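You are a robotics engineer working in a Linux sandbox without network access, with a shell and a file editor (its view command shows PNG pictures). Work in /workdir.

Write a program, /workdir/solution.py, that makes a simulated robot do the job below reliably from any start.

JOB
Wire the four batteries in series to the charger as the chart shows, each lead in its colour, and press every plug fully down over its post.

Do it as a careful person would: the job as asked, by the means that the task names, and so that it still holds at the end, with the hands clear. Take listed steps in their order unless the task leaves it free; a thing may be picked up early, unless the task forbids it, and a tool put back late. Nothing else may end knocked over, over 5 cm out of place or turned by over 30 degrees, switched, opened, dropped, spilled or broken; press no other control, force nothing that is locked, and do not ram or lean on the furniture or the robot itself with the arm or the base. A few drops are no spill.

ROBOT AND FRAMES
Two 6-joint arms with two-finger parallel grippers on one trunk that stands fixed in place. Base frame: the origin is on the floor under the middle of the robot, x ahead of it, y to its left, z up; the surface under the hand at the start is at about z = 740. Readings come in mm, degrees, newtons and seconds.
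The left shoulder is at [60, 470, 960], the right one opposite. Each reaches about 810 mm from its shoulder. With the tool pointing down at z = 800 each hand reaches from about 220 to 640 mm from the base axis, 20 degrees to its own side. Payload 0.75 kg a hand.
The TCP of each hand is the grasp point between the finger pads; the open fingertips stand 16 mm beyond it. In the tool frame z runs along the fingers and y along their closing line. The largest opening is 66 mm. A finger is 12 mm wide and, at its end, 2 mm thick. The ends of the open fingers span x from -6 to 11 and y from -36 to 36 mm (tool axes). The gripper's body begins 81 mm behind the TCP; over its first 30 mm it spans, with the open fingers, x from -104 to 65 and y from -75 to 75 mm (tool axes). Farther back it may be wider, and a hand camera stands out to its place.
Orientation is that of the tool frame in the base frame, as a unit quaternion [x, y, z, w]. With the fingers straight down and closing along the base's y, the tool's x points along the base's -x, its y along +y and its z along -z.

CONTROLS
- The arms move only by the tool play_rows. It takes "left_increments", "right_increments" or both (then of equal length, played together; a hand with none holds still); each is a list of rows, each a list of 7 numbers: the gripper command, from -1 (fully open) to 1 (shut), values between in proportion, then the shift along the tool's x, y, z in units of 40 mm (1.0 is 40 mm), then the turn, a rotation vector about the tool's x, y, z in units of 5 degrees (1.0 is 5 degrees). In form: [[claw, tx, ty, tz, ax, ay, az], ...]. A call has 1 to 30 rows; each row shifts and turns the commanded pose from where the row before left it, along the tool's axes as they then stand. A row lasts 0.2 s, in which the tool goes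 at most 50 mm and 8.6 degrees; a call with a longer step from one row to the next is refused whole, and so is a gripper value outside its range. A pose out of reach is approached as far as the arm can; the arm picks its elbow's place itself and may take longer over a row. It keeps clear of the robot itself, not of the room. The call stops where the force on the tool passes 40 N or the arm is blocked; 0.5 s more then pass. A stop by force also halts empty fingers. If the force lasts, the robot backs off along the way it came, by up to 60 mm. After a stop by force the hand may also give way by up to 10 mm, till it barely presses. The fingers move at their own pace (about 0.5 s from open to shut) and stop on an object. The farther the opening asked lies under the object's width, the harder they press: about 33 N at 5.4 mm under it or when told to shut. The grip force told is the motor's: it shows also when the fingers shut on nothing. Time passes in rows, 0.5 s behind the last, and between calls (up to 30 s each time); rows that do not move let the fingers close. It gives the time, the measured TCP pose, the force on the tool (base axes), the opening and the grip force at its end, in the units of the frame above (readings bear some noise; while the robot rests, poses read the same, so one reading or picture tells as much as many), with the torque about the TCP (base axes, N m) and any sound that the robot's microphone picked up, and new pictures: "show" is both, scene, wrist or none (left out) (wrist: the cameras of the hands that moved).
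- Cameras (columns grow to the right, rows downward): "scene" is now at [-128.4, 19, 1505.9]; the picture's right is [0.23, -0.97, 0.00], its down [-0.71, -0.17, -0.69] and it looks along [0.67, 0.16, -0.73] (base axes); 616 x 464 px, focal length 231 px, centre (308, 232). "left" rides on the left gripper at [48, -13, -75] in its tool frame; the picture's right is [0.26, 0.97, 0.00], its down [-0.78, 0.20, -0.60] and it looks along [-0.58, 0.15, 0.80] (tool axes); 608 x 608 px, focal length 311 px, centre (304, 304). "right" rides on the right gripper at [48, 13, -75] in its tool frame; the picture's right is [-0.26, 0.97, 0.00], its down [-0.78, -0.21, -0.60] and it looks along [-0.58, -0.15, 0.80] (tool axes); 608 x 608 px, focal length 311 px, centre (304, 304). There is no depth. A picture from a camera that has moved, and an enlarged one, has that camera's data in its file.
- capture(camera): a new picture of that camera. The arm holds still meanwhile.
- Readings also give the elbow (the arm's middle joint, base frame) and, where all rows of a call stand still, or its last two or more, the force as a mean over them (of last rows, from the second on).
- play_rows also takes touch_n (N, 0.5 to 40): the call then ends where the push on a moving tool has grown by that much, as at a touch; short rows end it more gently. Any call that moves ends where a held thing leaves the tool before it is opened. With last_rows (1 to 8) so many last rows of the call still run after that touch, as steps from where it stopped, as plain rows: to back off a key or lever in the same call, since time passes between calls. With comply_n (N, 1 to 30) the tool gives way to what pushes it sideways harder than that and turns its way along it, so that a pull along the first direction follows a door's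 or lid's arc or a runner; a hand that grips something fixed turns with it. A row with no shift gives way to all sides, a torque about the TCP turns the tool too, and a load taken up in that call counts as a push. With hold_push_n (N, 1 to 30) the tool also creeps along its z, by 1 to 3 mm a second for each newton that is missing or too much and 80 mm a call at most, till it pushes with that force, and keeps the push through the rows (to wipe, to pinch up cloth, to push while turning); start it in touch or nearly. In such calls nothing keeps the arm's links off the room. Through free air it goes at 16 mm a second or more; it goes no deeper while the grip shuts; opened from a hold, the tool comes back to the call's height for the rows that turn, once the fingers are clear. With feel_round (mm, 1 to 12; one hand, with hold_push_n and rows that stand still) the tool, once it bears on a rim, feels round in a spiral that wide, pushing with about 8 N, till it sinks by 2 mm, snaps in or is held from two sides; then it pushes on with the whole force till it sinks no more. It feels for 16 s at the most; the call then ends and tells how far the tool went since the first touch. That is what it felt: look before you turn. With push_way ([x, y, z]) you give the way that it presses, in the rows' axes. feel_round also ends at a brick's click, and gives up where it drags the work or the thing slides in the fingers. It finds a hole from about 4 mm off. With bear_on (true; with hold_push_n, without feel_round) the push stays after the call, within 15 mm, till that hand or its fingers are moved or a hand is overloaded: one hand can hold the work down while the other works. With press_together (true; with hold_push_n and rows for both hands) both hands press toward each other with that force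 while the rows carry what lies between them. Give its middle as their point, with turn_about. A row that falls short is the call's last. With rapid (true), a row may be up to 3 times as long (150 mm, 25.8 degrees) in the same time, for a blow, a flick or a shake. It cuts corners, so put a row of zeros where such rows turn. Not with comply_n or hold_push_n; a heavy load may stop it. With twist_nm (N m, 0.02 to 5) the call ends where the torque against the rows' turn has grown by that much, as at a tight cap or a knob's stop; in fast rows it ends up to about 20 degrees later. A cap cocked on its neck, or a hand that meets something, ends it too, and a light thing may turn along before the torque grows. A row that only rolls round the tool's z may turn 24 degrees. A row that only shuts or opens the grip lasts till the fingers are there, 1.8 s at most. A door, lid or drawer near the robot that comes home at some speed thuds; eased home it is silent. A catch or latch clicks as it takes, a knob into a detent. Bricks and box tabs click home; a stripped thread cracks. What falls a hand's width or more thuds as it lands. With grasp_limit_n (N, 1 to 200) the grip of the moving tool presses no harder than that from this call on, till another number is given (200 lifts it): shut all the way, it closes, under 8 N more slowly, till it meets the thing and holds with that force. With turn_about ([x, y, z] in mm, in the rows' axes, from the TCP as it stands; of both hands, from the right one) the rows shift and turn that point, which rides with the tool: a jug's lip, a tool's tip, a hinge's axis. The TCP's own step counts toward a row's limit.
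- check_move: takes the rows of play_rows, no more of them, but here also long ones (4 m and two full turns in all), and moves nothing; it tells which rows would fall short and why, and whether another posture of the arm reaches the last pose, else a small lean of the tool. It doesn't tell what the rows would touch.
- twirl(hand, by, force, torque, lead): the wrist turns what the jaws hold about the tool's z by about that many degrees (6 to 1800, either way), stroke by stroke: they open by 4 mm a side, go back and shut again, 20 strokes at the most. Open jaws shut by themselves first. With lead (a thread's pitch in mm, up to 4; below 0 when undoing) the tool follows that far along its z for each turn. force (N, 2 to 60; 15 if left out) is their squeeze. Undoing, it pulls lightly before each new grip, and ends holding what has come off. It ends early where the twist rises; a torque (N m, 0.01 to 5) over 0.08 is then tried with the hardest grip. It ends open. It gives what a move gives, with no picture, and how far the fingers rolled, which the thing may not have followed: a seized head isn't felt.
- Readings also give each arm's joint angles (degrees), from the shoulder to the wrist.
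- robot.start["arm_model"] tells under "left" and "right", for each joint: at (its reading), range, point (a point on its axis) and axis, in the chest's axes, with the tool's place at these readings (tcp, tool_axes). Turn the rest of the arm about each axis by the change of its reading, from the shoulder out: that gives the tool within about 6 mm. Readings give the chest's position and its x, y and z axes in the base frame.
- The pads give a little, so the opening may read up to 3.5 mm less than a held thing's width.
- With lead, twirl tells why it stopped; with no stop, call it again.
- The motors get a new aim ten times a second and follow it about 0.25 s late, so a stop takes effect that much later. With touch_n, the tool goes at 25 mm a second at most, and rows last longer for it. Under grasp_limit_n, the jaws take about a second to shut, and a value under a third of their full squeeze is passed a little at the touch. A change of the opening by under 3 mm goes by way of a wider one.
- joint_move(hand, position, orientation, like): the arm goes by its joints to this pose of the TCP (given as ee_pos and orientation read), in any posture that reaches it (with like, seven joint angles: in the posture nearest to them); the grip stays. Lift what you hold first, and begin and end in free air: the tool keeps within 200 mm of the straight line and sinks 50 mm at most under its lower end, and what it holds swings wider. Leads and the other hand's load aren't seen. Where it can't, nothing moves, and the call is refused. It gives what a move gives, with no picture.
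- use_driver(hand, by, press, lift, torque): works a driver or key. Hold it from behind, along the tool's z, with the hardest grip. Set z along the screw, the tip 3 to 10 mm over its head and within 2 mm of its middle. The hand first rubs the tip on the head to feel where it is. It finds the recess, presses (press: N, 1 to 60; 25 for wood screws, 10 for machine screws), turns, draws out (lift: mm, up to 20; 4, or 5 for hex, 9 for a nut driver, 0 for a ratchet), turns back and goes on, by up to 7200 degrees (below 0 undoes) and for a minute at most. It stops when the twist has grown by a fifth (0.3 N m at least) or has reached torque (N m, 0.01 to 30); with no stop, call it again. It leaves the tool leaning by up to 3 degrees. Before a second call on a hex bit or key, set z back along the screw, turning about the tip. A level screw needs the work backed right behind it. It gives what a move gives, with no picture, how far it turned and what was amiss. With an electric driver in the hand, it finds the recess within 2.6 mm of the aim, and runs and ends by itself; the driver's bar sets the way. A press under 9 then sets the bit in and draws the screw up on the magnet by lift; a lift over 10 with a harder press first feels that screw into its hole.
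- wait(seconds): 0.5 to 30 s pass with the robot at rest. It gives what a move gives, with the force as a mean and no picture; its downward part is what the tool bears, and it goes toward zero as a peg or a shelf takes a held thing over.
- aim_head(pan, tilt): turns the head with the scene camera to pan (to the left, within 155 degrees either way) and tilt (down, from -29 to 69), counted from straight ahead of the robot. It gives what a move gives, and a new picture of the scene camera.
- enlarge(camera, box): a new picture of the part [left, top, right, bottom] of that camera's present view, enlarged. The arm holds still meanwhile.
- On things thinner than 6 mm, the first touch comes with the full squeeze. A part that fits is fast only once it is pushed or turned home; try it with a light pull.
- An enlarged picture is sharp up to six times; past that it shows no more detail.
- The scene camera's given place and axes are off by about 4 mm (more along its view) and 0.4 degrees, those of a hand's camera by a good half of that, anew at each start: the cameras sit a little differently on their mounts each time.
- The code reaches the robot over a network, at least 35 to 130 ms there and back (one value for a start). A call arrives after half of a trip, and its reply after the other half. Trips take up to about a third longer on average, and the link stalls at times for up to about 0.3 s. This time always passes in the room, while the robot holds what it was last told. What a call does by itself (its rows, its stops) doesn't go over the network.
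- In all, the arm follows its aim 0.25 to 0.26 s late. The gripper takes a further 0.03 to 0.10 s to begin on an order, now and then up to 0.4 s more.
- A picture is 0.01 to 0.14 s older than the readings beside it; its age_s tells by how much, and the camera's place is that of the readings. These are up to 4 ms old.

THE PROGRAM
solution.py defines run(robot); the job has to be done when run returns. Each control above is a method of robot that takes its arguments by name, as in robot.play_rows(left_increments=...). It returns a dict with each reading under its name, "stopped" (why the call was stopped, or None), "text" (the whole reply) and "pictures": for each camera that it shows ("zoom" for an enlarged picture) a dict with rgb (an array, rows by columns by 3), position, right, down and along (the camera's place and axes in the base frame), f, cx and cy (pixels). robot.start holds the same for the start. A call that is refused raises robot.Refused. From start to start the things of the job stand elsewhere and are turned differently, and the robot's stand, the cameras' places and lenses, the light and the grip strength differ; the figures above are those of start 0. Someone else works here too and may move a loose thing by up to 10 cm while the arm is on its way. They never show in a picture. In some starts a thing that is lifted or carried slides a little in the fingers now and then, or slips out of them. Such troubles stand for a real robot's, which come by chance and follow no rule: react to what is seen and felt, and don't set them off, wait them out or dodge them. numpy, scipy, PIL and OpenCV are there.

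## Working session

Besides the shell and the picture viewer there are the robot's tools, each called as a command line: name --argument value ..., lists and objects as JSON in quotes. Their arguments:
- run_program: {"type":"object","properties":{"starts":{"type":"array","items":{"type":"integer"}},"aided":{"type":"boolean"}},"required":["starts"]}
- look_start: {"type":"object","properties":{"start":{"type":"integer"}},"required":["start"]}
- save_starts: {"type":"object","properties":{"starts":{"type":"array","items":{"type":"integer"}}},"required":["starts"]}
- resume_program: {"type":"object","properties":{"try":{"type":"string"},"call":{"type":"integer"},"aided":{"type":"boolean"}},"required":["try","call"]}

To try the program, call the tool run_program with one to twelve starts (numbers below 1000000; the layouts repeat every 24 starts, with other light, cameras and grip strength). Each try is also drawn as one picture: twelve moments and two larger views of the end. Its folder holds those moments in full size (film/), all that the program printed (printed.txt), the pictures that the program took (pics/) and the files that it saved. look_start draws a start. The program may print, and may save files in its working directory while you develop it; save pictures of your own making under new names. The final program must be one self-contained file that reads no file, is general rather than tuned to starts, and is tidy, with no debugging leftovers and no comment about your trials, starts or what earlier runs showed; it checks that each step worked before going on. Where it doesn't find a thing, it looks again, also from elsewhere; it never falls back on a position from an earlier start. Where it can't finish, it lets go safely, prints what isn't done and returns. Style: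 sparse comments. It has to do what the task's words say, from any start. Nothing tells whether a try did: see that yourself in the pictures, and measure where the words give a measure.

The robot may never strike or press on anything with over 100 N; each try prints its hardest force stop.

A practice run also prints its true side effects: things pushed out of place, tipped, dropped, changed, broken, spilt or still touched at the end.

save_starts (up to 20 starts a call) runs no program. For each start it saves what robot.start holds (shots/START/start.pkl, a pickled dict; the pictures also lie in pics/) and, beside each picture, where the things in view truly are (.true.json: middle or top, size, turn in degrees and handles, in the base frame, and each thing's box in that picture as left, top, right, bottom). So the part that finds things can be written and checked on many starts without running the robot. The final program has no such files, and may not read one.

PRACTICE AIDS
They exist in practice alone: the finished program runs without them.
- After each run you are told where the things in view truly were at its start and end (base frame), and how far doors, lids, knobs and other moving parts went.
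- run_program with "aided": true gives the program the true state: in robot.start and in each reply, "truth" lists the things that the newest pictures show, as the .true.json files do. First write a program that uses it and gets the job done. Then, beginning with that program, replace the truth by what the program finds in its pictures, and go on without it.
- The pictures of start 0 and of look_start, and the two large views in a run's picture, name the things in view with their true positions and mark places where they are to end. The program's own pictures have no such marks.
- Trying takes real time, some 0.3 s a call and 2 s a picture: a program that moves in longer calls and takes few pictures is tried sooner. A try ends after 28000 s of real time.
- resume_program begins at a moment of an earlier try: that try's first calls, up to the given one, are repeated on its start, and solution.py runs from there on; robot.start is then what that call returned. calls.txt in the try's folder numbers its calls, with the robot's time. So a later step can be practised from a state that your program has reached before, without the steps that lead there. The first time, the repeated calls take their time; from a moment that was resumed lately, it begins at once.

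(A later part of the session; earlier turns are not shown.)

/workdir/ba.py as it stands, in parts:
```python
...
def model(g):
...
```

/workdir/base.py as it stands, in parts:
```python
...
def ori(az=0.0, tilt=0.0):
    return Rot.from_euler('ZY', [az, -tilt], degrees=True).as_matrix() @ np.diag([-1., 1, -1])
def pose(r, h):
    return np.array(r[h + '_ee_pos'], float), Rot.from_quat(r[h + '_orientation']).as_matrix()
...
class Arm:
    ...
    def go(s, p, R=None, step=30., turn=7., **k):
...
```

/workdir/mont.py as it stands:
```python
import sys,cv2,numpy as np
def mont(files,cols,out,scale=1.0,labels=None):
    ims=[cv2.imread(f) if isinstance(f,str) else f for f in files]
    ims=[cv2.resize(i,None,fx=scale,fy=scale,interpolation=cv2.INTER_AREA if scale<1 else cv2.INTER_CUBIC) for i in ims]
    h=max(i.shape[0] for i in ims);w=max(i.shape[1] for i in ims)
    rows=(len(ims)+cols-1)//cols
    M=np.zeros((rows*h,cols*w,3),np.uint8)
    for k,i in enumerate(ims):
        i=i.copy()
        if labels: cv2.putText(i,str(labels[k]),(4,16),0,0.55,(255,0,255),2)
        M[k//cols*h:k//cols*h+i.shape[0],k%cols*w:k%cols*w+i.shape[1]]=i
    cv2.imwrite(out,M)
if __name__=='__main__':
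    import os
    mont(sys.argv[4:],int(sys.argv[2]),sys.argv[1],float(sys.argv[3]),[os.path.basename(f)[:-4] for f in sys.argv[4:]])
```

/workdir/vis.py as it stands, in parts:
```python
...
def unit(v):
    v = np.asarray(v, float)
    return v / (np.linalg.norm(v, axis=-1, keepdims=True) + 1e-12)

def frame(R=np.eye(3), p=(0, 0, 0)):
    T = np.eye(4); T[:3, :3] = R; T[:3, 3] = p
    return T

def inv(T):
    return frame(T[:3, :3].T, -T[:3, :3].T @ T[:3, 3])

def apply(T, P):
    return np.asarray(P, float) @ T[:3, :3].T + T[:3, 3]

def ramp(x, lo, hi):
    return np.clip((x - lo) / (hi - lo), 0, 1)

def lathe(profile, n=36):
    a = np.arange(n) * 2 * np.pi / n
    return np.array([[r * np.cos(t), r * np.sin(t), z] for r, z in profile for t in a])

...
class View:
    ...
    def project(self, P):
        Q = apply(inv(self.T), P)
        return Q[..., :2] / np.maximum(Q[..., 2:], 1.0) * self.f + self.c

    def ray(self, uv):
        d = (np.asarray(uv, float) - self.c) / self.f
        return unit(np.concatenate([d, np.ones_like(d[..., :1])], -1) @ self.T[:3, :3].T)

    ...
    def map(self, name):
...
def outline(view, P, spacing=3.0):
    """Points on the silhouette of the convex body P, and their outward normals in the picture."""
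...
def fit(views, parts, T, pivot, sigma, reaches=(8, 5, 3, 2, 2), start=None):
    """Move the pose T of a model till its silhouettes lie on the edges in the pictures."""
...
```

View /workdir/viz/a.png

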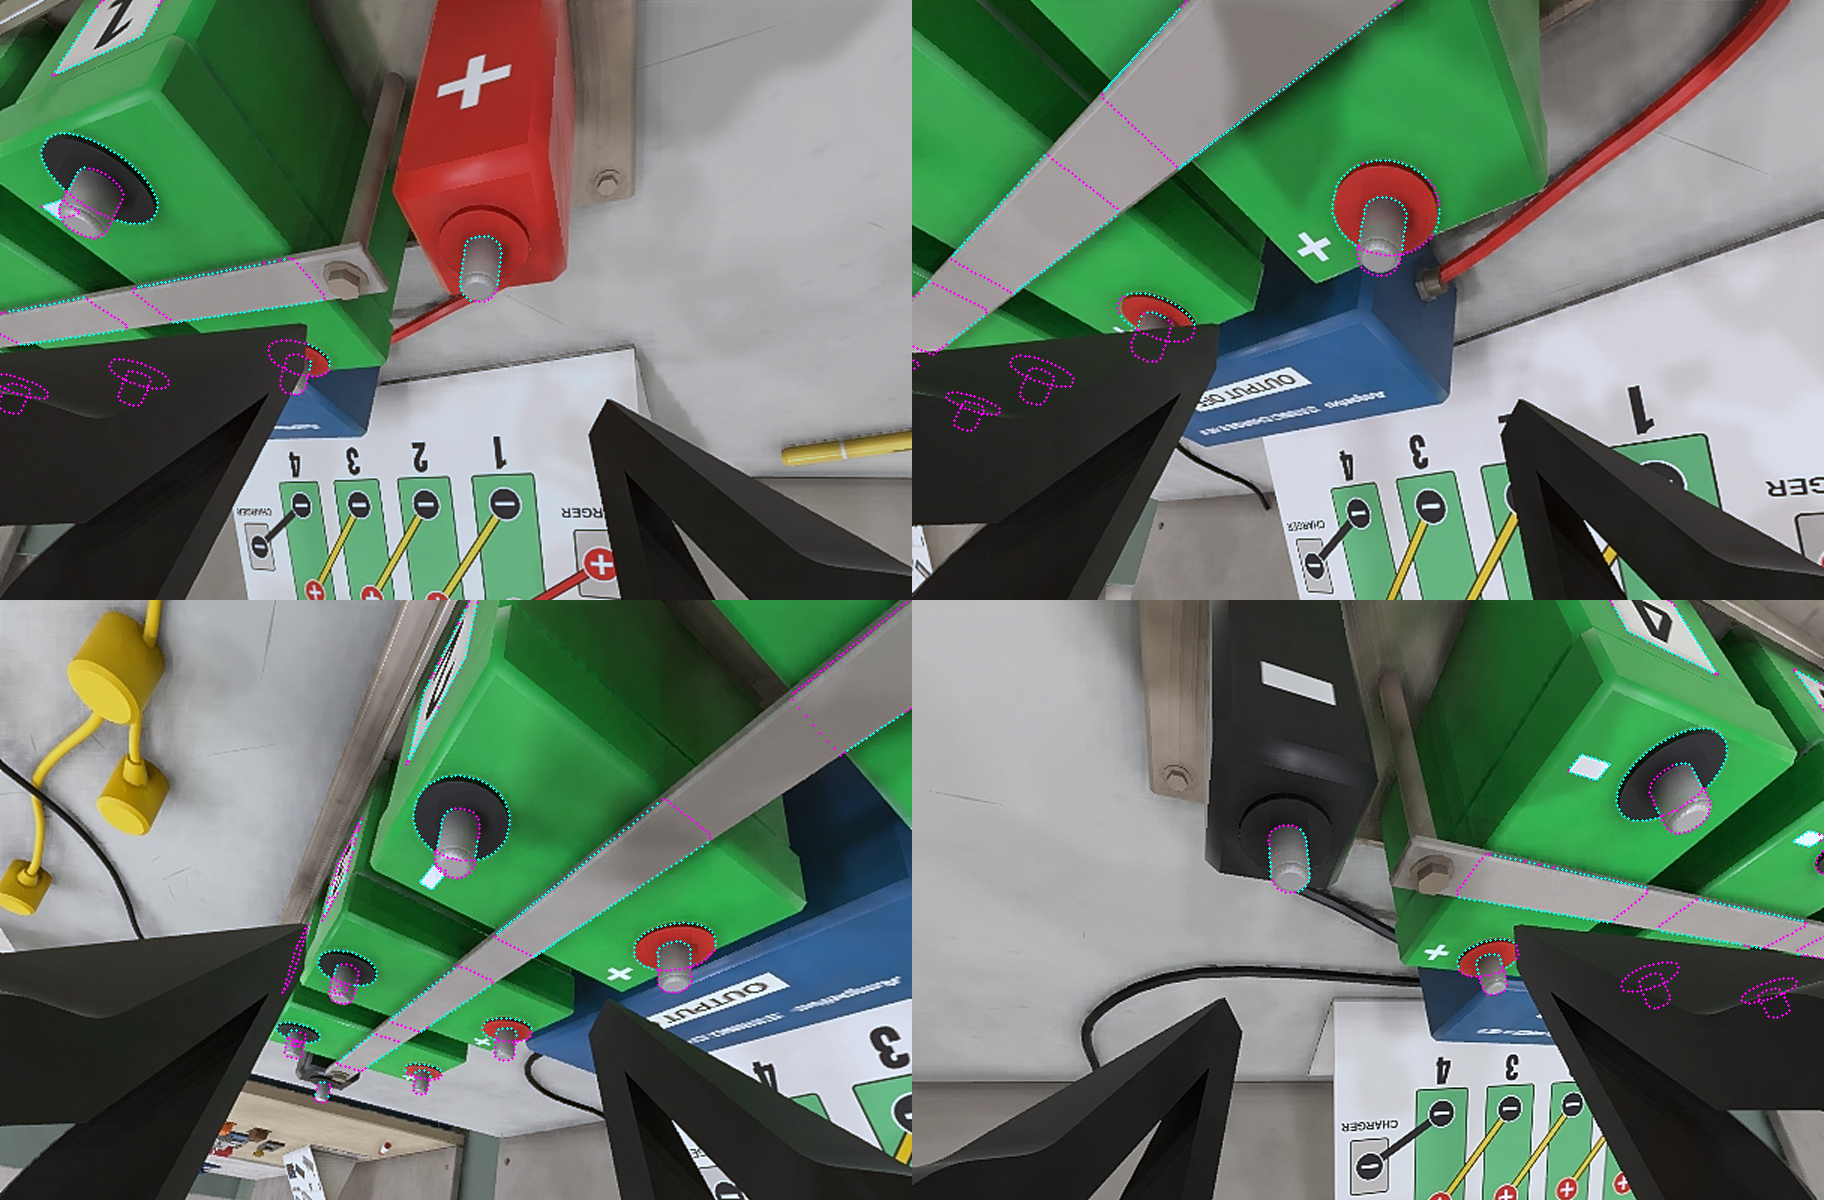

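```bash
cd /workdir; cat > kin.py <<'E'
class Chain:
    def __init__(self, model, chest):
        self.used = [i for i, a in enumerate(model['axis']) if np.linalg.norm(a) > 0.5]
        self.zero = np.array(model['at'], float)[self.used]
        self.limits = np.array(model['range'], float)[self.used]
        self.axes = unit(np.array(model['axis'], float)[self.used] @ chest[:3, :3].T)
        self.points = apply(chest, np.array(model['point'], float)[self.used])
        R = Rot.from_matrix(np.array(model['tool_axes'], float).T).as_matrix()
        self.tool = chest @ frame(R, model['tcp'])

    def forward(self, q):
        T, axes, points = np.eye(4), [], []
        turns = Rot.from_rotvec(self.axes * np.radians(q - self.zero)[:, None]).as_matrix()
        for a, p, R in zip(self.axes, self.points, turns):
            axes.append(T[:3, :3] @ a); points.append(apply(T, p))
            T = T @ frame(R, p - R @ p)
        T = T @ self.tool
        axes = np.array(axes)
        return T, np.vstack([np.cross(axes, T[:3, 3] - np.array(points)).T, axes.T * 200]) * np.pi / 180

    def solve(self, goal, q):
        q = np.array(q, float)
        for _ in range(40):
            T, J = self.forward(q)
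            e = np.concatenate([goal[:3, 3] - T[:3, 3], 200 * Rot.from_matrix(goal[:3, :3] @ T[:3, :3].T).as_rotvec()])
            if np.linalg.norm(e) < 0.02:
                return q
            dq = np.linalg.solve(J.T @ J + 0.01 * np.eye(len(q)), J.T @ e)
            q = np.clip(q + dq * min(1, 25 / abs(dq).max()), *self.limits.T)
        return None
E
cat > probe.py <<'E'
def run(robot):
    s = robot.start
    chest = frame(np.array(s['chest axes']).T, s['chest position'])
    rng = np.random.default_rng(0)
    for h, sg in (('left', 1), ('right', -1)):
        A = Arm(robot, h); K = Chain(s['arm_model'][h], chest)
        def rep(tag):
            q = np.array(A.r[h + '_joint angles'])[K.used]
            qm = K.solve(frame(pose(A.r, h)[1], pose(A.r, h)[0]), q)
            qc = K.solve(frame(A.R, A.p), q)
            with np.printoptions(precision=2): print(h, tag, 'q', qm, 'cmd-meas', qc - qm, 'model', qm - q)
            return qc
        for p, az, t in (([400, 150, 850], -70, 35), ([590, 50, 920], -45, 40)):
            A.go(np.array(p) * [1., sg, 1], ori(az * sg, t)); q0 = rep('arrive')
            for d in (2, 3, 3.3, 3.6, 3, 2.7, 2.4, 2.1, 1.8, 1.5, 1.2, -1, -2, -2, 0):
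                T = K.forward(q0 + d)[0]
                A.go(T[:3, 3], T[:3, :3]); rep('%4.1f' % d)
        A.go([400, 400 * sg, 1000], ori(0, 0))
E
cat vis.py base.py kin.py probe.py > solution.py
```

```text
(no output)
```

run_program --starts '[1]' --aided true

```text
start 1: the program ran to its end; ended at 71 s after 66 calls; force stops 0; side effects: none; picture: runs/006_start1/film.png
truly, at the start (base frame, mm): red lead middle [451.0, 249.0, 746.0]; red plug middle [486.0, 348.0, 755.0], turned -112.0 degrees; red plug middle [406.0, 153.0, 755.0], turned 68.0 degrees; yellow lead middle [335.0, 137.0, 746.0]; yellow plug middle [357.0, 241.0, 755.0], turned -100.0 degrees; yellow plug middle [320.0, 33.0, 755.0], turned 80.0 degrees; yellow lead middle [433.0, -6.0, 746.0]; yellow plug middle [425.0, 99.0, 755.0], turned -88.0 degrees; yellow plug middle [433.0, -112.0, 755.0], turned 92.0 degrees; yellow lead middle [358.0, -103.0, 746.0]; yellow plug middle [382.0, -1.0, 755.0], turned -100.0 degrees; yellow plug middle [343.0, -208.0, 755.0], turned 80.0 degrees; black lead middle [405.0, -289.0, 746.0]; black plug middle [414.0, -184.0, 755.0], turned -97.0 degrees; black plug middle [387.0, -393.0, 755.0], turned 83.0 degrees
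truly, at the end (base frame, mm): red lead middle [451.0, 249.0, 746.0]; red plug middle [486.0, 348.0, 755.0], turned -112.0 degrees; red plug middle [406.0, 153.0, 755.0], turned 68.0 degrees; yellow lead middle [335.0, 137.0, 746.0]; yellow plug middle [357.0, 241.0, 755.0], turned -100.0 degrees; yellow plug middle [320.0, 33.0, 755.0], turned 80.0 degrees; yellow lead middle [433.0, -6.0, 746.0]; yellow plug middle [425.0, 99.0, 755.0], turned -88.0 degrees; yellow plug middle [433.0, -112.0, 755.0], turned 92.0 degrees; yellow lead middle [358.0, -103.0, 746.0]; yellow plug middle [382.0, -1.0, 755.0], turned -100.0 degrees; yellow plug middle [343.0, -208.0, 755.0], turned 80.0 degrees; black lead middle [405.0, -289.0, 746.0]; black plug middle [414.0, -184.0, 755.0], turned -97.0 degrees; black plug middle [387.0, -393.0, 755.0], turned 83.0 degrees
0.03  0.24  0.13 -0.4 ]
right  0.0 q [ 35.49  18.38 115.12  52.14  24.28 -78.82] cmd-meas [-0.28  0.71  0.33 -0.01  0.17 -0.35] model [-0.01 -0.02  0.02  0.04  0.08  0.08]
right arrive q [ 36.71  44.62  56.33   9.12  40.18 -13.2 ] cmd-meas [ 0.12  0.4  -0.42 -0.93 -0.49  0.59] model [ 0.01  0.12 -0.17 -0.08  0.18 -0.  ]
right  2.0 q [ 38.96  46.8   57.17  10.1   41.94 -10.6 ] cmd-meas [-0.13  0.22  0.74  0.09 -0.25 -0.02] model [ 0.06  0.1  -0.13 -0.1   0.14  0.2 ]
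right  3.0 q [40.06 48.03 57.95 10.63 42.85 -8.99] cmd-meas [-0.23 -0.    0.96  0.56 -0.17 -0.62] model [-0.04  0.03 -0.05 -0.07  0.05  0.01]
right  3.3 q [40.09 48.14 58.36 11.52 43.   -9.32] cmd-meas [ 0.04  0.19  0.85 -0.03 -0.01  0.01] model [-0.01 -0.06  0.16  0.02 -0.2  -0.12]
right  3.6 q [40.1  48.06 58.55 11.47 42.76 -9.21] cmd-meas [0.34 0.57 0.96 0.32 0.53 0.19] model [-0.   -0.04  0.15 -0.13 -0.14  0.19]
right  3.0 q [40.1  48.07 58.46 11.46 43.   -9.54] cmd-meas [-0.27 -0.05  0.45 -0.27 -0.31 -0.08] model [ 0.   -0.03  0.06 -0.04 -0.1   0.06]
right  2.7 q [39.66 48.17 58.   11.1  43.3  -9.58] cmd-meas [-0.12 -0.44  0.61 -0.21 -0.92 -0.34] model [-0.04 -0.03  0.1   0.1  -0.1  -0.08]
right  2.4 q [39.36 48.25 57.79 10.71 42.88 -9.89] cmd-meas [-0.13 -0.82  0.52 -0.13 -0.79 -0.32] model [-0.04  0.05 -0.11 -0.09  0.08  0.11]
right  2.1 q [ 38.95  48.22  57.81  10.8   42.33 -10.72] cmd-meas [-0.01 -1.09  0.2  -0.51 -0.54  0.2 ] model [-0.05  0.02 -0.09 -0.1   0.03  0.08]
right  1.8 q [ 38.76  48.08  58.04  10.65  41.41 -11.12] cmd-meas [-0.13 -1.26 -0.33 -0.67  0.08  0.3 ] model [-0.04 -0.12  0.14 -0.05 -0.09  0.08]
right  1.5 q [ 38.47  48.16  57.82  10.15  41.46 -11.12] cmd-meas [-0.13 -1.63 -0.41 -0.46 -0.27  0.  ] model [-0.03  0.06 -0.08  0.15  0.06 -0.02]
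right  1.2 q [ 38.15  47.65  57.71   9.77  41.25 -11.3 ] cmd-meas [-0.11 -1.42 -0.6  -0.38 -0.37 -0.12] model [ 0.05  0.05 -0.09 -0.13 -0.05  0.3 ]
right -1.0 q [ 35.74  45.73  55.35   7.77  38.93 -13.53] cmd-meas [ 0.09 -1.71 -0.44 -0.58 -0.24 -0.08] model [ 0.04  0.03 -0.05 -0.13  0.13  0.07]
right -2.0 q [ 34.8   44.61  54.38   6.84  37.98 -14.96] cmd-meas [ 0.04 -1.59 -0.47 -0.65 -0.29  0.34] model [-0.   -0.09  0.08  0.14 -0.02 -0.16]
right -2.0 q [ 34.78  44.54  54.27   6.64  37.8  -14.65] cmd-meas [ 0.06 -1.51 -0.36 -0.45 -0.12  0.03] model [-0.02 -0.06  0.27 -0.06 -0.2   0.15]
right  0.0 q [ 36.73  44.58  55.6    8.74  39.75 -13.01] cmd-meas [ 0.1   0.44  0.31 -0.55 -0.06  0.39] model [-0.07 -0.12  0.3   0.14 -0.15 -0.11]
```

```bash
cd /workdir; head -32 runs/006*/printed.txt | cut -c1-125
```

```text
left arrive q [ 35.58  18.38 115.28  52.48  24.59 -79.46] cmd-meas [-0.35  0.75  0.11 -0.38 -0.12  0.28] model [-0.02  0.08 -
left  2.0 q [ 37.49  20.35 117.3   54.39  26.14 -77.51] cmd-meas [-0.26  0.77  0.09 -0.29  0.33  0.33] model [-0.01  0.05 -0.
left  3.0 q [ 38.43  21.53 117.99  55.39  27.26 -76.44] cmd-meas [-0.2   0.6   0.41 -0.28  0.21  0.26] model [ 0.03  0.03 -0.
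left  3.3 q [ 38.78  21.98 118.35  56.11  27.4  -76.26] cmd-meas [-0.25  0.45  0.35 -0.71  0.37  0.39] model [ 0.08  0.08 -0.
left  3.6 q [ 38.74  22.34 118.54  56.55  28.1  -76.45] cmd-meas [ 0.09  0.39  0.45 -0.85 -0.02  0.88] model [ 0.04  0.04 -0.
left  3.0 q [ 38.53  22.41 118.56  56.16  27.66 -76.92] cmd-meas [-0.3  -0.28 -0.16 -1.06 -0.19  0.74] model [ 0.03  0.11 -0.
left  2.7 q [ 38.15  22.4  118.31  54.6   27.64 -76.21] cmd-meas [-0.23 -0.57 -0.21  0.2  -0.47 -0.27] model [-0.05  0.1  -0.
left  2.4 q [ 37.79  22.33 118.33  55.22  27.33 -77.01] cmd-meas [-0.16 -0.8  -0.54 -0.72 -0.46  0.24] model [-0.01  0.03  0.
left  2.1 q [ 37.38  22.2  117.88  55.08  27.16 -77.82] cmd-meas [-0.05 -0.97 -0.39 -0.88 -0.59  0.74] model [-0.02 -0.   -0.
left  1.8 q [ 37.2   21.89 117.73  55.02  26.82 -78.28] cmd-meas [-0.17 -0.96 -0.54 -1.12 -0.55  0.9 ] model [ 0.   -0.01 -0.
left  1.5 q [ 36.97  21.59 117.22  53.67  26.37 -77.44] cmd-meas [-0.24 -0.97 -0.32 -0.07 -0.4  -0.24] model [ 0.07 -0.01 -0.
left  1.2 q [ 36.44  21.33 116.97  54.32  26.27 -78.87] cmd-meas [-0.01 -1.   -0.38 -1.01 -0.6   0.9 ] model [-0.06  0.03 -0.
left -1.0 q [ 34.35  19.17 114.46  51.18  23.99 -79.91] cmd-meas [-0.12 -1.04 -0.07 -0.08 -0.52 -0.27] model [ 0.05  0.07 -0.
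left -2.0 q [ 33.32  18.52 113.2   49.73  23.34 -80.25] cmd-meas [-0.09 -1.39  0.19  0.38 -0.87 -0.92] model [ 0.02  0.02 -0.
left -2.0 q [ 33.3   18.47 113.15  49.82  23.23 -80.54] cmd-meas [-0.07 -1.35  0.24  0.28 -0.75 -0.63] model [ 0.    0.07 -0.
left  0.0 q [ 35.19  18.71 114.81  52.1   24.54 -79.07] cmd-meas [ 0.04  0.42  0.58  0.   -0.07 -0.11] model [ 0.09  0.01  0.
left arrive q [ 36.6   44.77  56.36   8.82  39.79 -13.03] cmd-meas [ 0.26  0.34 -0.61 -0.63 -0.04  0.39] model [ 0.    0.07 -
left  2.0 q [ 38.85  46.67  57.61  10.42  41.39 -11.07] cmd-meas [ 0.01  0.43  0.14 -0.23  0.37  0.43] model [-0.05 -0.03  0.
left  3.0 q [39.82 47.89 58.04 11.5  43.22 -9.99] cmd-meas [ 0.04  0.22  0.71 -0.31 -0.46  0.35] model [ 0.02  0.09 -0.06  0.
left  3.3 q [39.93 48.03 58.46 11.7  43.06 -9.74] cmd-meas [ 0.23  0.38  0.59 -0.21 -0.    0.4 ] model [ 0.03  0.03  0.06  0.
left  3.6 q [39.92 48.02 58.49 11.72 43.03 -9.76] cmd-meas [0.54 0.69 0.86 0.08 0.32 0.72] model [ 0.02  0.02  0.09  0.02 -0.
left  3.0 q [39.93 48.09 58.25 11.61 43.37 -9.87] cmd-meas [-0.07  0.01  0.5  -0.41 -0.61  0.22] model [ 0.03  0.09 -0.15  0.
left  2.7 q [ 39.59  48.06  58.31  11.67  42.98 -10.48] cmd-meas [-0.03 -0.25  0.14 -0.78 -0.53  0.54] model [-0.01  0.06 -0.
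left  2.4 q [ 39.4   48.11  58.08  11.08  43.07 -10.33] cmd-meas [-0.14 -0.6   0.08 -0.48 -0.91  0.09] model [-0.    0.11 -0.
left  2.1 q [ 39.15  47.94  58.23  10.62  42.3  -10.6 ] cmd-meas [-0.19 -0.74 -0.38 -0.33 -0.45  0.06] model [ 0.05 -0.06  0.
left  1.8 q [ 38.79  47.94  57.29  10.39  42.51 -10.85] cmd-meas [-0.13 -1.04  0.27 -0.4  -0.95  0.  ] model [-0.01  0.04 -0.
left  1.5 q [ 38.67  47.99  57.15   9.73  41.55 -10.77] cmd-meas [-0.31 -1.39  0.1  -0.03 -0.29 -0.38] model [ 0.07  0.09 -0.
left  1.2 q [ 38.19  47.95  56.43   9.85  41.82 -11.29] cmd-meas [-0.13 -1.64  0.53 -0.45 -0.87 -0.16] model [-0.01  0.05 -0.
left -1.0 q [ 35.65  45.96  54.91   7.75  39.52 -13.57] cmd-meas [ 0.21 -1.85 -0.16 -0.55 -0.76 -0.07] model [ 0.05  0.06 -0.
left -2.0 q [ 34.65  44.92  54.04   7.36  38.33 -15.26] cmd-meas [ 0.21 -1.81 -0.28 -1.17 -0.57  0.62] model [ 0.05  0.02 -0.
left -2.0 q [ 34.62  44.83  53.92   6.87  38.25 -15.18] cmd-meas [ 0.24 -1.72 -0.17 -0.68 -0.5   0.54] model [ 0.02  0.13 -0.
left  0.0 q [ 36.61  44.99  55.33   8.93  39.97 -13.12] cmd-meas [ 0.25  0.12  0.43 -0.74 -0.21  0.47] model [ 0.01  0.09 -0.
```

```bash
cd /workdir; cat >> vis.py <<'E'

def align(view, parts, T, span):
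    """Turn T about the camera to the place within span pixels where its edges match best."""
    size, pad = 2 * span + 1, 2 * span + 8
    score, soft, total = np.zeros((size, size), np.float32), {}, 0
    def get(name):
        if name not in soft:
            soft[name] = np.pad(cv2.GaussianBlur(view.map(name), (0, 0), 1.5) * (view.hidden == 0), pad)
        return soft[name]
    def window(img, p):
        x, y = np.round(p).astype(int) + pad - span
        return img[y:y + size, x:x + size]
    spots = []
    for P, inside, outside in parts:
        pts, nrm = outline(view, apply(T, P), 5)
        if not len(pts):
            continue
        for p, n in zip(view.project(pts), nrm):
            if -span < p[0] < view.w + span and -span < p[1] < view.h + span:
                out = window(get(outside), p + 3 * n) if outside else 1 - window(get(inside), p + 3 * n)
                score += window(get(inside), p - 3 * n) * out
                spots.append(p)
    if not spots:
        return T, 0.0
    k = np.arange(-span, span + 1) / span
    score *= 1 - 0.15 * (k[:, None] ** 2 + k[None] ** 2)
    y, x = np.unravel_index(score.argmax(), score.shape)
    mid = np.median(spots, 0)
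    R = swing(view.ray(mid), view.ray(mid + [x - span, y - span]))
    eye = view.T[:3, 3]
    return frame(R, eye - R @ eye) @ T, score.max() / len(spots)

def swing(a, b):
    a, b = unit(a), unit(b)
    c = np.cross(a, b)
    return Rot.from_rotvec(unit(c) * np.arctan2(np.linalg.norm(c), a @ b)).as_matrix()

PLUG = lathe([(10.4, -15), (11, -14.2), (11, 13.2), (10.5, 14.5), (9.2, 15)])
E
cat > arm.py <<'E'
def ori(az=0.0, tilt=0.0):
    return Rot.from_euler('ZY', [az, -tilt], degrees=True).as_matrix() @ np.diag([-1., 1, -1])

def between(A, B, t):
    rv = Rot.from_matrix(A[:3, :3].T @ B[:3, :3]).as_rotvec()
    return frame(A[:3, :3] @ Rot.from_rotvec(rv * t).as_matrix(), A[:3, 3] + (B[:3, 3] - A[:3, 3]) * t)

def gap(A, B):
    return np.linalg.norm(A[:3, 3] - B[:3, 3]), np.degrees(Rot.from_matrix(A[:3, :3].T @ B[:3, :3]).magnitude())

def shifted(T, d):
    return frame(T[:3, :3], T[:3, 3] + d)

class Arm:
    def __init__(self, robot, side):
        self.robot, self.side, self.r = robot, side, robot.start
        chest = frame(np.array(self.r['chest axes']).T, self.r['chest position'])
        self.chain = Chain(self.r['arm_model'][side], chest)
        self.cmd = self.pose
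        self.claw = -1.0
        self.lag = np.array([[-0.15, -1.3, -0.35, -0.3, -0.4, -0.1], [0.15, 0.4, 0.5, 0.3, 0.2, 0.1]])

    @property
    def pose(self):
        return frame(Rot.from_quat(self.r[self.side + '_orientation']).as_matrix(), self.r[self.side + '_ee_pos'])

    @property
    def width(self):
        return self.r[self.side + '_width']

    @property
    def force(self):
        return np.array(self.r[self.side + '_ft_force'], float)

    @property
    def joints(self):
        q = np.array(self.r[self.side + '_joint angles'], float)[self.chain.used]
        exact = self.chain.solve(self.pose, q)
        return q if exact is None else exact

    def play(self, poses, **options):
        rows, last = [], self.cmd
        for T in poses:
            dist, angle = gap(last, T)
            n = int(max(dist / 45, angle / 8)) + 1
            for S in [between(last, T, (i + 1) / n) for i in range(n)]:
                D = inv(last) @ S
                rows.append([float(self.claw), *map(float, D[:3, 3] / 40), *map(float, Rot.from_matrix(D[:3, :3]).as_rotvec(degrees=True) / 5)])
                last = S
        self.cmd = last
        for i in range(0, len(rows), 30):
            self.r = self.robot.play_rows(**{self.side + '_increments': rows[i:i + 30]}, **options)
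            if self.r['stopped']:
                self.cmd = self.pose
                break
        return self.r

    def move(self, *goals, step=20.0, turn=6.0, **options):
        q0 = q = self.joints
        qc = self.chain.solve(self.cmd, q)
        lead = np.zeros(6) if qc is None else qc - q
        poses, last, ref = [], self.pose, q.copy()
        way = np.zeros(6)
        for goal in goals:
            dist, angle = gap(last, goal)
            n = int(max(dist / step, angle / turn)) + 1
            for i in range(n):
                q = self.chain.solve(between(last, goal, (i + 1) / n), q)
                if q is None:
                    raise RuntimeError('out of reach')
                d = q - ref
                want = np.where(d > 0, np.maximum(self.lag[1], lead), np.minimum(self.lag[0], lead)) if dist < 8 else np.where(d > 0, self.lag[1], self.lag[0])
                lead = lead + (want - lead) * ramp(abs(d), 0.03, 0.15)
                way = np.where(abs(d) > 0.1, np.where(d * way > 0, way + d, d), way)
                ref = np.where(abs(d) > 0.1, q, ref)
                poses.append(self.chain.forward(q + lead)[0])
            last = goal
        self.play(poses + poses[-1:], **options)
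        if not self.r['stopped']:
            now = self.joints
            for j in range(6):
                if abs(way[j]) > 0.3 and (now[j] - q0[j]) * way[j] > 0.1 or abs(way[j]) > 2:
                    k = int(way[j] > 0)
                    self.lag[k, j] += 0.5 * (q[j] + lead[j] - now[j] - self.lag[k, j])
        return self.r

    def settle(self, goal, tol=1.0, tries=5):
        for _ in range(tries):
            if gap(self.pose, goal)[0] < tol:
                break
            self.move(goal)

    def grip(self, claw, **options):
        self.claw = claw
        return self.play([self.cmd] * 4, **options)

    def look(self):
        self.r = self.robot.capture(camera=self.side)
        return View(self.r['pictures'][self.side])

def show(A, tag='', goal=None):
    T = A.pose
    print(tag, A.side, 't', A.r['clock'], 'p', T[:3, 3], '' if goal is None else 'err %s' % (T[:3, 3] - goal[:3, 3]), 'F', A.force, 'w', A.width, A.r[A.side + '_grasp_force'], A.r['stopped'] or '')
np.set_printoptions(precision=1, suppress=True, linewidth=200)
E
cat > exp.py <<'E'
def truth(robot, quiet=False):
    r = robot.enlarge(camera='scene', box=[190, 140, 426, 318])
    return [t for t in r['truth']['things'] if 'plug' in t['name']] if isinstance(r['truth'], dict) else [t for t in r['truth'] if 'plug' in t['name']]
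def axis_of(t):
    a = np.radians(t['yaw'])
    return np.array(t['centre']) - 4.5 * np.array([np.cos(a), np.sin(a), 0])
def tell(ts, idx):
    for i in idx:
        t = ts[i]; print('    ', i, t['name'], t['centre'], t['yaw'], t['tilt'])
def see_plug(A, T, colour, span=70):
    v = A.look(); parts = [(PLUG, colour, None)]
    if span: T1, s = align(v, parts, T, span)
    else: T1, s = T, 0
    T2, fo, rms, H = fit([v], parts, T1, [0, 0, 0], (10, 10, 10, 4, 4, 4), (14, 10, 8, 5, 3, 2, 2))
    print('   plug', T2[:3, 3], T2[:3, 2] * 57.3, fo[0], round(rms, 2), 'in tool', (inv(A.pose) @ T2)[:3, 3], (inv(A.pose) @ T2)[:3, 2] * 57.3)
    return T2
def pick(A, P, colour, az, tilt, h=7):
    R = ori(az, tilt)
    A.claw = -0.4
    A.move(frame(R, P + [0, 0, 130])); show(A)
    g = frame(R, P + [0, 0, 60]); A.move(g); show(A, '', g)
    T = see_plug(A, frame(p=P), colour)
    for dz in (30, h):
        g = frame(R, T[:3, 3] + [0, 0, dz]); A.move(g, step=8); show(A, '', g); A.settle(g); show(A, '', g)
        T = see_plug(A, T, colour, 20)
    A.grip(1); show(A, 'shut')
    return see_plug(A, T, colour, 30)
E
cat > probe.py <<'E'
def run(robot):
    robot.aim_head(pan=0, tilt=48)
    L, Rr = Arm(robot, 'left'), Arm(robot, 'right')
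    Rr.move(frame(ori(0, 0), [400, -400, 1000]))
    ts = truth(robot); tell(ts, range(10))
    T = pick(L, axis_of(ts[0]), 'red', -60, 30)
    H = inv(L.pose) @ T
    R = ori(-60, 30); p = L.pose[:3, 3]
    for q in (p + [0, 0, 30], p + [20, -40, 70], p + [50, -80, 130], [500, 260, 900], [556, 228, 900], [556, 228, 960], [556, 228, 1020]):
        g = frame(R, q); L.move(g, step=10); show(L, '', g)
        tell(truth(robot), (0, 1))
    see_plug(L, L.pose @ H, 'red', 20)
E
cat vis.py kin.py arm.py exp.py probe.py > solution.py
```

```text
(no output)
```

run_program --starts '[0]' --aided true

```text
start 0: the program crashed; ended at 11 s after 6 calls; force stops 0; side effects: none; picture: runs/007_start0/film.png
truly, at the start (base frame, mm): red lead middle [422.0, 259.0, 746.0]; red plug middle [407.0, 364.0, 755.0], turned -85.0 degrees; red plug middle [426.0, 154.0, 755.0], turned 95.0 degrees; yellow lead middle [364.0, 142.0, 746.0]; yellow plug middle [381.0, 246.0, 755.0], turned -97.0 degrees; yellow plug middle [354.0, 37.0, 755.0], turned 82.0 degrees; yellow lead middle [409.0, -6.0, 746.0]; yellow plug middle [405.0, 99.0, 755.0], turned -90.0 degrees; yellow plug middle [405.0, -112.0, 755.0], turned 88.0 degrees; yellow lead middle [362.0, -153.0, 746.0]; yellow plug middle [402.0, -55.0, 755.0], turned -110.0 degrees; yellow plug middle [333.0, -254.0, 755.0], turned 70.0 degrees; black lead middle [372.0, -203.0, 746.0]; black plug middle [327.0, -107.0, 755.0], turned -67.0 degrees; black plug middle [408.0, -302.0, 755.0], turned 113.0 degrees
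truly, at the end (base frame, mm): red lead middle [422.0, 259.0, 746.0]; red plug middle [407.0, 364.0, 755.0], turned -85.0 degrees; red plug middle [426.0, 154.0, 755.0], turned 95.0 degrees; yellow lead middle [364.0, 142.0, 746.0]; yellow plug middle [381.0, 246.0, 755.0], turned -97.0 degrees; yellow plug middle [354.0, 37.0, 755.0], turned 82.0 degrees; yellow lead middle [409.0, -6.0, 746.0]; yellow plug middle [405.0, 99.0, 755.0], turned -90.0 degrees; yellow plug middle [405.0, -112.0, 755.0], turned 88.0 degrees; yellow lead middle [362.0, -153.0, 746.0]; yellow plug middle [402.0, -55.0, 755.0], turned -110.0 degrees; yellow plug middle [333.0, -254.0, 755.0], turned 70.0 degrees; black lead middle [372.0, -203.0, 746.0]; black plug middle [327.0, -107.0, 755.0], turned -67.0 degrees; black plug middle [408.0, -302.0, 755.0], turned 113.0 degrees
     0 red plug [407.0, 364.0, 755.0] -85.0 0
     1 red plug [426.0, 154.0, 755.0] 95.0 0
     2 yellow plug [381.0, 246.0, 755.0] -97.0 0
     3 yellow plug [354.0, 37.0, 755.0] 82.0 0
     4 yellow plug [405.0, 99.0, 755.0] -90.0 0
     5 yellow plug [405.0, -112.0, 755.0] 88.0 0
     6 yellow plug [402.0, -55.0, 755.0] -110.0 0
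     7 yellow plug [333.0, -254.0, 755.0] 70.0 0
     8 black plug [327.0, -107.0, 755.0] -67.0 0
     9 black plug [408.0, -302.0, 755.0] 113.0 0
 left t 9.1 p [406.2 364.9 883.8]  F [ 1.7 -0.6  2.2] w 45.8 0.0 
 left t 10.8 p [404.6 368.1 814. ] err [-2.  -0.4 -1. ] F [ 1.6 -0.4  3.9] w 45.8 0.1 
Traceback (most recent call last):
  File "solution.py", line 363, in run
    T = pick(L, axis_of(ts[0]), 'red', -60, 30)
  File "solution.py", line 352, in pick
    T = see_plug(A, frame(p=P), colour)
  File "solution.py", line 345, in see_plug
    print('   plug', T2[:3, 3], T2[:3, 2] * 57.3, fo[0], round(rms, 2), 'in tool', (inv(A.pose) @ T2)[:3, 3], (inv(A.pose) @ T2)[:3, 2] * 57.3)
                                                                                        ^^^^^^
  File "solution.py", line 251, in pose
    return frame(Rot.from_quat(self.r[self.side + '_orientation']).as_matrix(), self.r[self.side + '_ee_pos'])
                               ~~~~~~^^^^^^^^^^^^^^^^^^^^^^^^^^^^
KeyError: 'left_orientation'
```

```bash
cd /workdir; d=$(ls -d runs/*/ | tail -1); sed -n 11,27p $d/printed.txt; python3 -c "
from mont import *
import glob
fs=sorted(glob.glob('$d/pics/*left.png'))[1:]+sorted(glob.glob('$d/pics/*zoom.png'))[1:]
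mont([cv2.rotate(cv2.imread(f),cv2.ROTATE_180)[144:] if 'left' in f else cv2.imread(f) for f in fs],4,'viz/a.png',0.8,[f[-12:] for f in fs])
"
```

```text
 left t 9.1 p [406.2 364.9 883.8]  F [ 1.7 -0.6  2.2] w 45.8 0.0 
 left t 10.8 p [404.6 368.1 814. ] err [-2.  -0.4 -1. ] F [ 1.6 -0.4  3.9] w 45.8 0.1 
Traceback (most recent call last):
  File "solution.py", line 363, in run
    T = pick(L, axis_of(ts[0]), 'red', -60, 30)
  File "solution.py", line 352, in pick
    T = see_plug(A, frame(p=P), colour)
  File "solution.py", line 345, in see_plug
    print('   plug', T2[:3, 3], T2[:3, 2] * 57.3, fo[0], round(rms, 2), 'in tool', (inv(A.pose) @ T2)[:3, 3], (inv(A.pose) @ T2)[:3, 2] * 57.3)
                                                                                        ^^^^^^
  File "solution.py", line 251, in pose
    return frame(Rot.from_quat(self.r[self.side + '_orientation']).as_matrix(), self.r[self.side + '_ee_pos'])
                               ~~~~~~^^^^^^^^^^^^^^^^^^^^^^^^^^^^
```

View /workdir/viz/a.png

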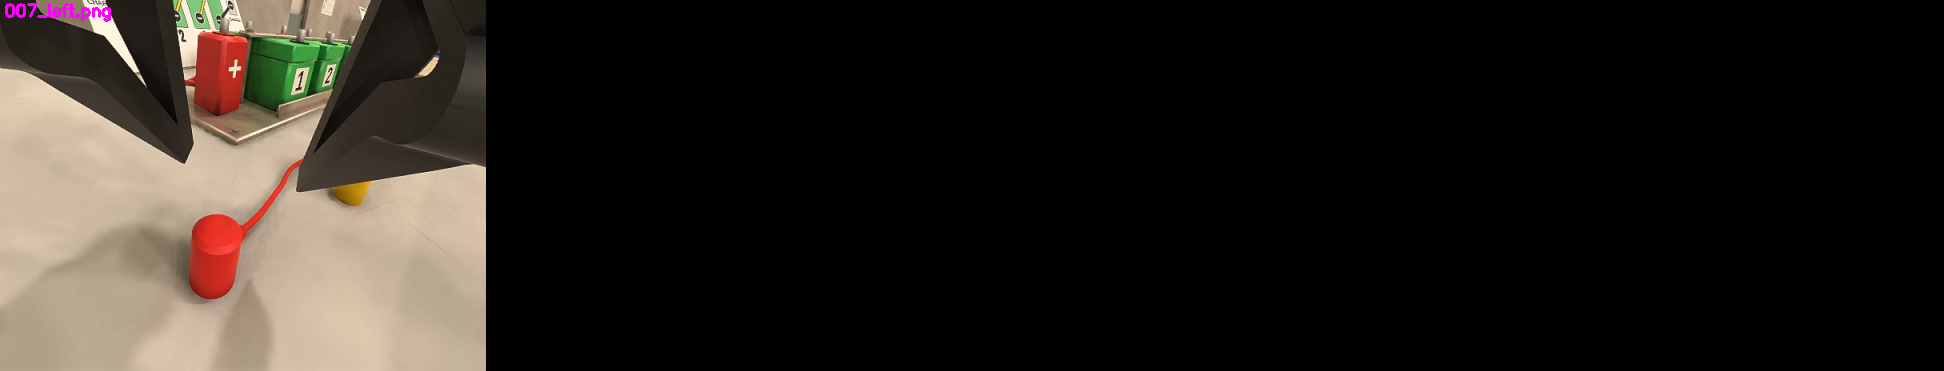

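```bash
cd /workdir; python3 - <<'E'
s=open('arm.py').read()
s=s.replace("self.r = self.robot.capture(camera=self.side)","self.play([self.cmd], show='wrist')")
open('arm.py','w').write(s)
E
cat vis.py kin.py arm.py exp.py probe.py > solution.py
cat > last.py <<'E'
import sys,glob,os
from mont import *
def lastdir(): return sorted(glob.glob('runs/*/'))[-1]
if __name__=='__main__':
    d=lastdir();cols=int(sys.argv[1]);sc=float(sys.argv[2]);pat=sys.argv[3:]
    fs=[]
    for p in pat:
        n,_,sl=p.partition('@');l=[f for f in sorted(glob.glob(d+'pics/*'+n+'.png')) if '/000_' not in f]
        fs+=eval('l[%s]'%(sl or ':'))
    mont([cv2.rotate(cv2.imread(f),cv2.ROTATE_180)[144:] if cv2.imread(f).shape[0]==608 else cv2.imread(f) for f in fs],cols,'viz/a.png',sc,[os.path.basename(f)[:-4] for f in fs])
E
```

```text
(no output)
```

run_program --starts '[0]' --aided true

```text
start 0: the program ran to its end; ended at 42 s after 32 calls; force stops 0; side effects: string red lead a is still touched; picture: runs/008_start0/film.png
truly, at the start (base frame, mm): red lead middle [422.0, 259.0, 746.0]; red plug middle [407.0, 364.0, 755.0], turned -85.0 degrees; red plug middle [426.0, 154.0, 755.0], turned 95.0 degrees; yellow lead middle [364.0, 142.0, 746.0]; yellow plug middle [381.0, 246.0, 755.0], turned -97.0 degrees; yellow plug middle [354.0, 37.0, 755.0], turned 82.0 degrees; yellow lead middle [409.0, -6.0, 746.0]; yellow plug middle [405.0, 99.0, 755.0], turned -90.0 degrees; yellow plug middle [405.0, -112.0, 755.0], turned 88.0 degrees; yellow lead middle [362.0, -153.0, 746.0]; yellow plug middle [402.0, -55.0, 755.0], turned -110.0 degrees; yellow plug middle [333.0, -254.0, 755.0], turned 70.0 degrees; black lead middle [372.0, -203.0, 746.0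]; black plug middle [327.0, -107.0, 755.0], turned -67.0 degrees; black plug middle [408.0, -302.0, 755.0], turned 113.0 degrees
truly, at the end (base frame, mm): red lead middle [552.0, 188.0, 924.0]; red plug middle [555.0, 230.0, 1007.0], turned -83.0 degrees; red plug middle [540.0, 183.0, 818.0], turned -64.0 degrees; yellow lead middle [364.0, 142.0, 746.0]; yellow plug middle [381.0, 246.0, 755.0], turned -97.0 degrees; yellow plug middle [354.0, 37.0, 755.0], turned 82.0 degrees; yellow lead middle [409.0, -6.0, 746.0]; yellow plug middle [405.0, 99.0, 755.0], turned -90.0 degrees; yellow plug middle [405.0, -112.0, 755.0], turned 88.0 degrees; yellow lead middle [362.0, -153.0, 746.0]; yellow plug middle [402.0, -55.0, 755.0], turned -110.0 degrees; yellow plug middle [333.0, -254.0, 755.0], turned 70.0 degrees; black lead middle [372.0, -203.0, 746.0]; black plug middle [327.0, -107.0, 755.0], turned -67.0 degrees; black plug middle [408.0, -302.0, 755.0], turned 113.0 degrees; wiring chart middle [865.0, 69.0, 873.0], turned -83.0 degrees
ug [333.0, -254.0, 755.0] 70.0 0
     8 black plug [327.0, -107.0, 755.0] -67.0 0
     9 black plug [408.0, -302.0, 755.0] 113.0 0
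 left t 9.1 p [406.2 364.9 883.8]  F [ 1.7 -0.6  2.2] w 45.8 0.0 
 left t 10.8 p [404.8 367.9 814. ] err [-1.8 -0.6 -1. ] F [ 1.6 -0.3  3.9] w 45.8 0.1 
   plug [410.5 370.7 754.6] [ 0.5 -0.7 57.3] [88. 95.] 0.17 in tool [29.2  6.9 51.5] [-29.5  -0.2 -49.1]
 left t 13.4 p [408.8 368.9 784.3] err [-1.7 -1.8 -0.3] F [-4.9  0.6  3.9] w 45.8 0.1 
 left t 18.7 p [413.1 371.1 786.4] err [2.6 0.4 1.8] F [ 5.1  0.8 -5.9] w 45.8 0.0 
   plug [409.6 371.3 754.9] [ 0.5 -1.  57.3] [105. 109.] 0.21 in tool [17.6 -3.1 26.4] [-29.7   0.4 -49. ]
 left t 21.3 p [410.1 370.7 762.3] err [ 0.5 -0.6  0.4] F [ 0.5 -0.7  2. ] w 45.8 0.0 
 left t 21.3 p [410.1 370.7 762.3] err [ 0.5 -0.6  0.4] F [ 0.5 -0.7  2. ] w 45.8 0.0 
   plug [408.6 372.3 755.1] [-0.1 -0.2 57.3] [115. 119.] 0.31 in tool [ 5.1 -0.3  4.9] [-28.8   0.  -49.5]
shut left t 23.8 p [408.8 370.6 761.4]  F [0.7 0.9 1.8] w 20.3 33.2 
   plug [409.4 373.  755.3] [-0.9  0.1 57.3] [111.8 119. ] 0.33 in tool [4.6 1.7 4.4] [-28.1  -0.7 -50. ]
 left t 26.4 p [410.3 368.8 795.1] err [ 1.5 -1.8  3.7] F [ 5.5 -0.8 -6.2] w 20.3 32.9 
     0 red plug [409.0, 363.0, 788.0] -86.0 0
     1 red plug [426.0, 155.0, 755.0] 96.0 0
 left t 28.6 p [428.3 329.6 832.4] err [-0.5 -1.   1. ] F [-0.7 -0.6 -6.7] w 20.3 32.5 
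     0 red plug [426.0, 326.0, 824.0] -86.0 0
     1 red plug [427.0, 151.0, 755.0] 78.0 0
 left t 31.2 p [459.5 290.7 891.1] err [ 0.7  0.1 -0.3] F [-0.3 -0.5 -5.6] w 20.3 33.2 
     0 red plug [457.0, 289.0, 882.0] -85.0 2
     1 red plug [443.0, 127.0, 755.0] 47.0 90
 left t 33.3 p [499.5 260.9 900.4] err [-0.5  0.9  0.4] F [-8.9  2.7 -0.8] w 20.3 33.0 
     0 red plug [497.0, 260.0, 891.0] -85.0 2
     1 red plug [444.0, 126.0, 755.0] 25.0 90
 left t 35.7 p [557.5 228.1 897.9] err [ 1.5  0.1 -2.1] F [-10.2   3.3   0.3] w 20.3 32.9 
     0 red plug [555.0, 227.0, 888.0] -85.0 2
     1 red plug [451.0, 132.0, 754.0] 29.0 90
 left t 38.1 p [555.6 228.8 956.7] err [-0.4  0.8 -3.3] F [ 0.7 -0.8 -6.9] w 20.3 33.1 
     0 red plug [553.0, 229.0, 947.0] -84.0 8
     1 red plug [487.0, 173.0, 772.0] -15.0 97
 left t 40.5 p [ 556.6  229.2 1017.2] err [ 0.6  1.2 -2.8] F [ 0.6 -0.8 -5.5] w 20.3 33.1 
     0 red plug [555.0, 230.0, 1007.0] -83.0 8
     1 red plug [540.0, 183.0, 818.0] -66.0 101
   plug [ 556.8  232.2 1011.9] [ 1.8 -2.8 57.2] [101.1 121. ] 0.25 in tool [5.2 1.7 3.7] [-31.3   0.  -48. ]
```

```bash
cd /workdir; d=$(ls -d runs/*/ | tail -1); sed -n 11,23p $d/printed.txt; python3 last.py 4 0.75 left zoom@1:
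```

```text
 left t 9.1 p [406.2 364.9 883.8]  F [ 1.7 -0.6  2.2] w 45.8 0.0 
 left t 10.8 p [404.8 367.9 814. ] err [-1.8 -0.6 -1. ] F [ 1.6 -0.3  3.9] w 45.8 0.1 
   plug [410.5 370.7 754.6] [ 0.5 -0.7 57.3] [88. 95.] 0.17 in tool [29.2  6.9 51.5] [-29.5  -0.2 -49.1]
 left t 13.4 p [408.8 368.9 784.3] err [-1.7 -1.8 -0.3] F [-4.9  0.6  3.9] w 45.8 0.1 
 left t 18.7 p [413.1 371.1 786.4] err [2.6 0.4 1.8] F [ 5.1  0.8 -5.9] w 45.8 0.0 
   plug [409.6 371.3 754.9] [ 0.5 -1.  57.3] [105. 109.] 0.21 in tool [17.6 -3.1 26.4] [-29.7   0.4 -49. ]
 left t 21.3 p [410.1 370.7 762.3] err [ 0.5 -0.6  0.4] F [ 0.5 -0.7  2. ] w 45.8 0.0 
 left t 21.3 p [410.1 370.7 762.3] err [ 0.5 -0.6  0.4] F [ 0.5 -0.7  2. ] w 45.8 0.0 
   plug [408.6 372.3 755.1] [-0.1 -0.2 57.3] [115. 119.] 0.31 in tool [ 5.1 -0.3  4.9] [-28.8   0.  -49.5]
shut left t 23.8 p [408.8 370.6 761.4]  F [0.7 0.9 1.8] w 20.3 33.2 
   plug [409.4 373.  755.3] [-0.9  0.1 57.3] [111.8 119. ] 0.33 in tool [4.6 1.7 4.4] [-28.1  -0.7 -50. ]
 left t 26.4 p [410.3 368.8 795.1] err [ 1.5 -1.8  3.7] F [ 5.5 -0.8 -6.2] w 20.3 32.9 
     0 red plug [409.0, 363.0, 788.0] -86.0 0
```

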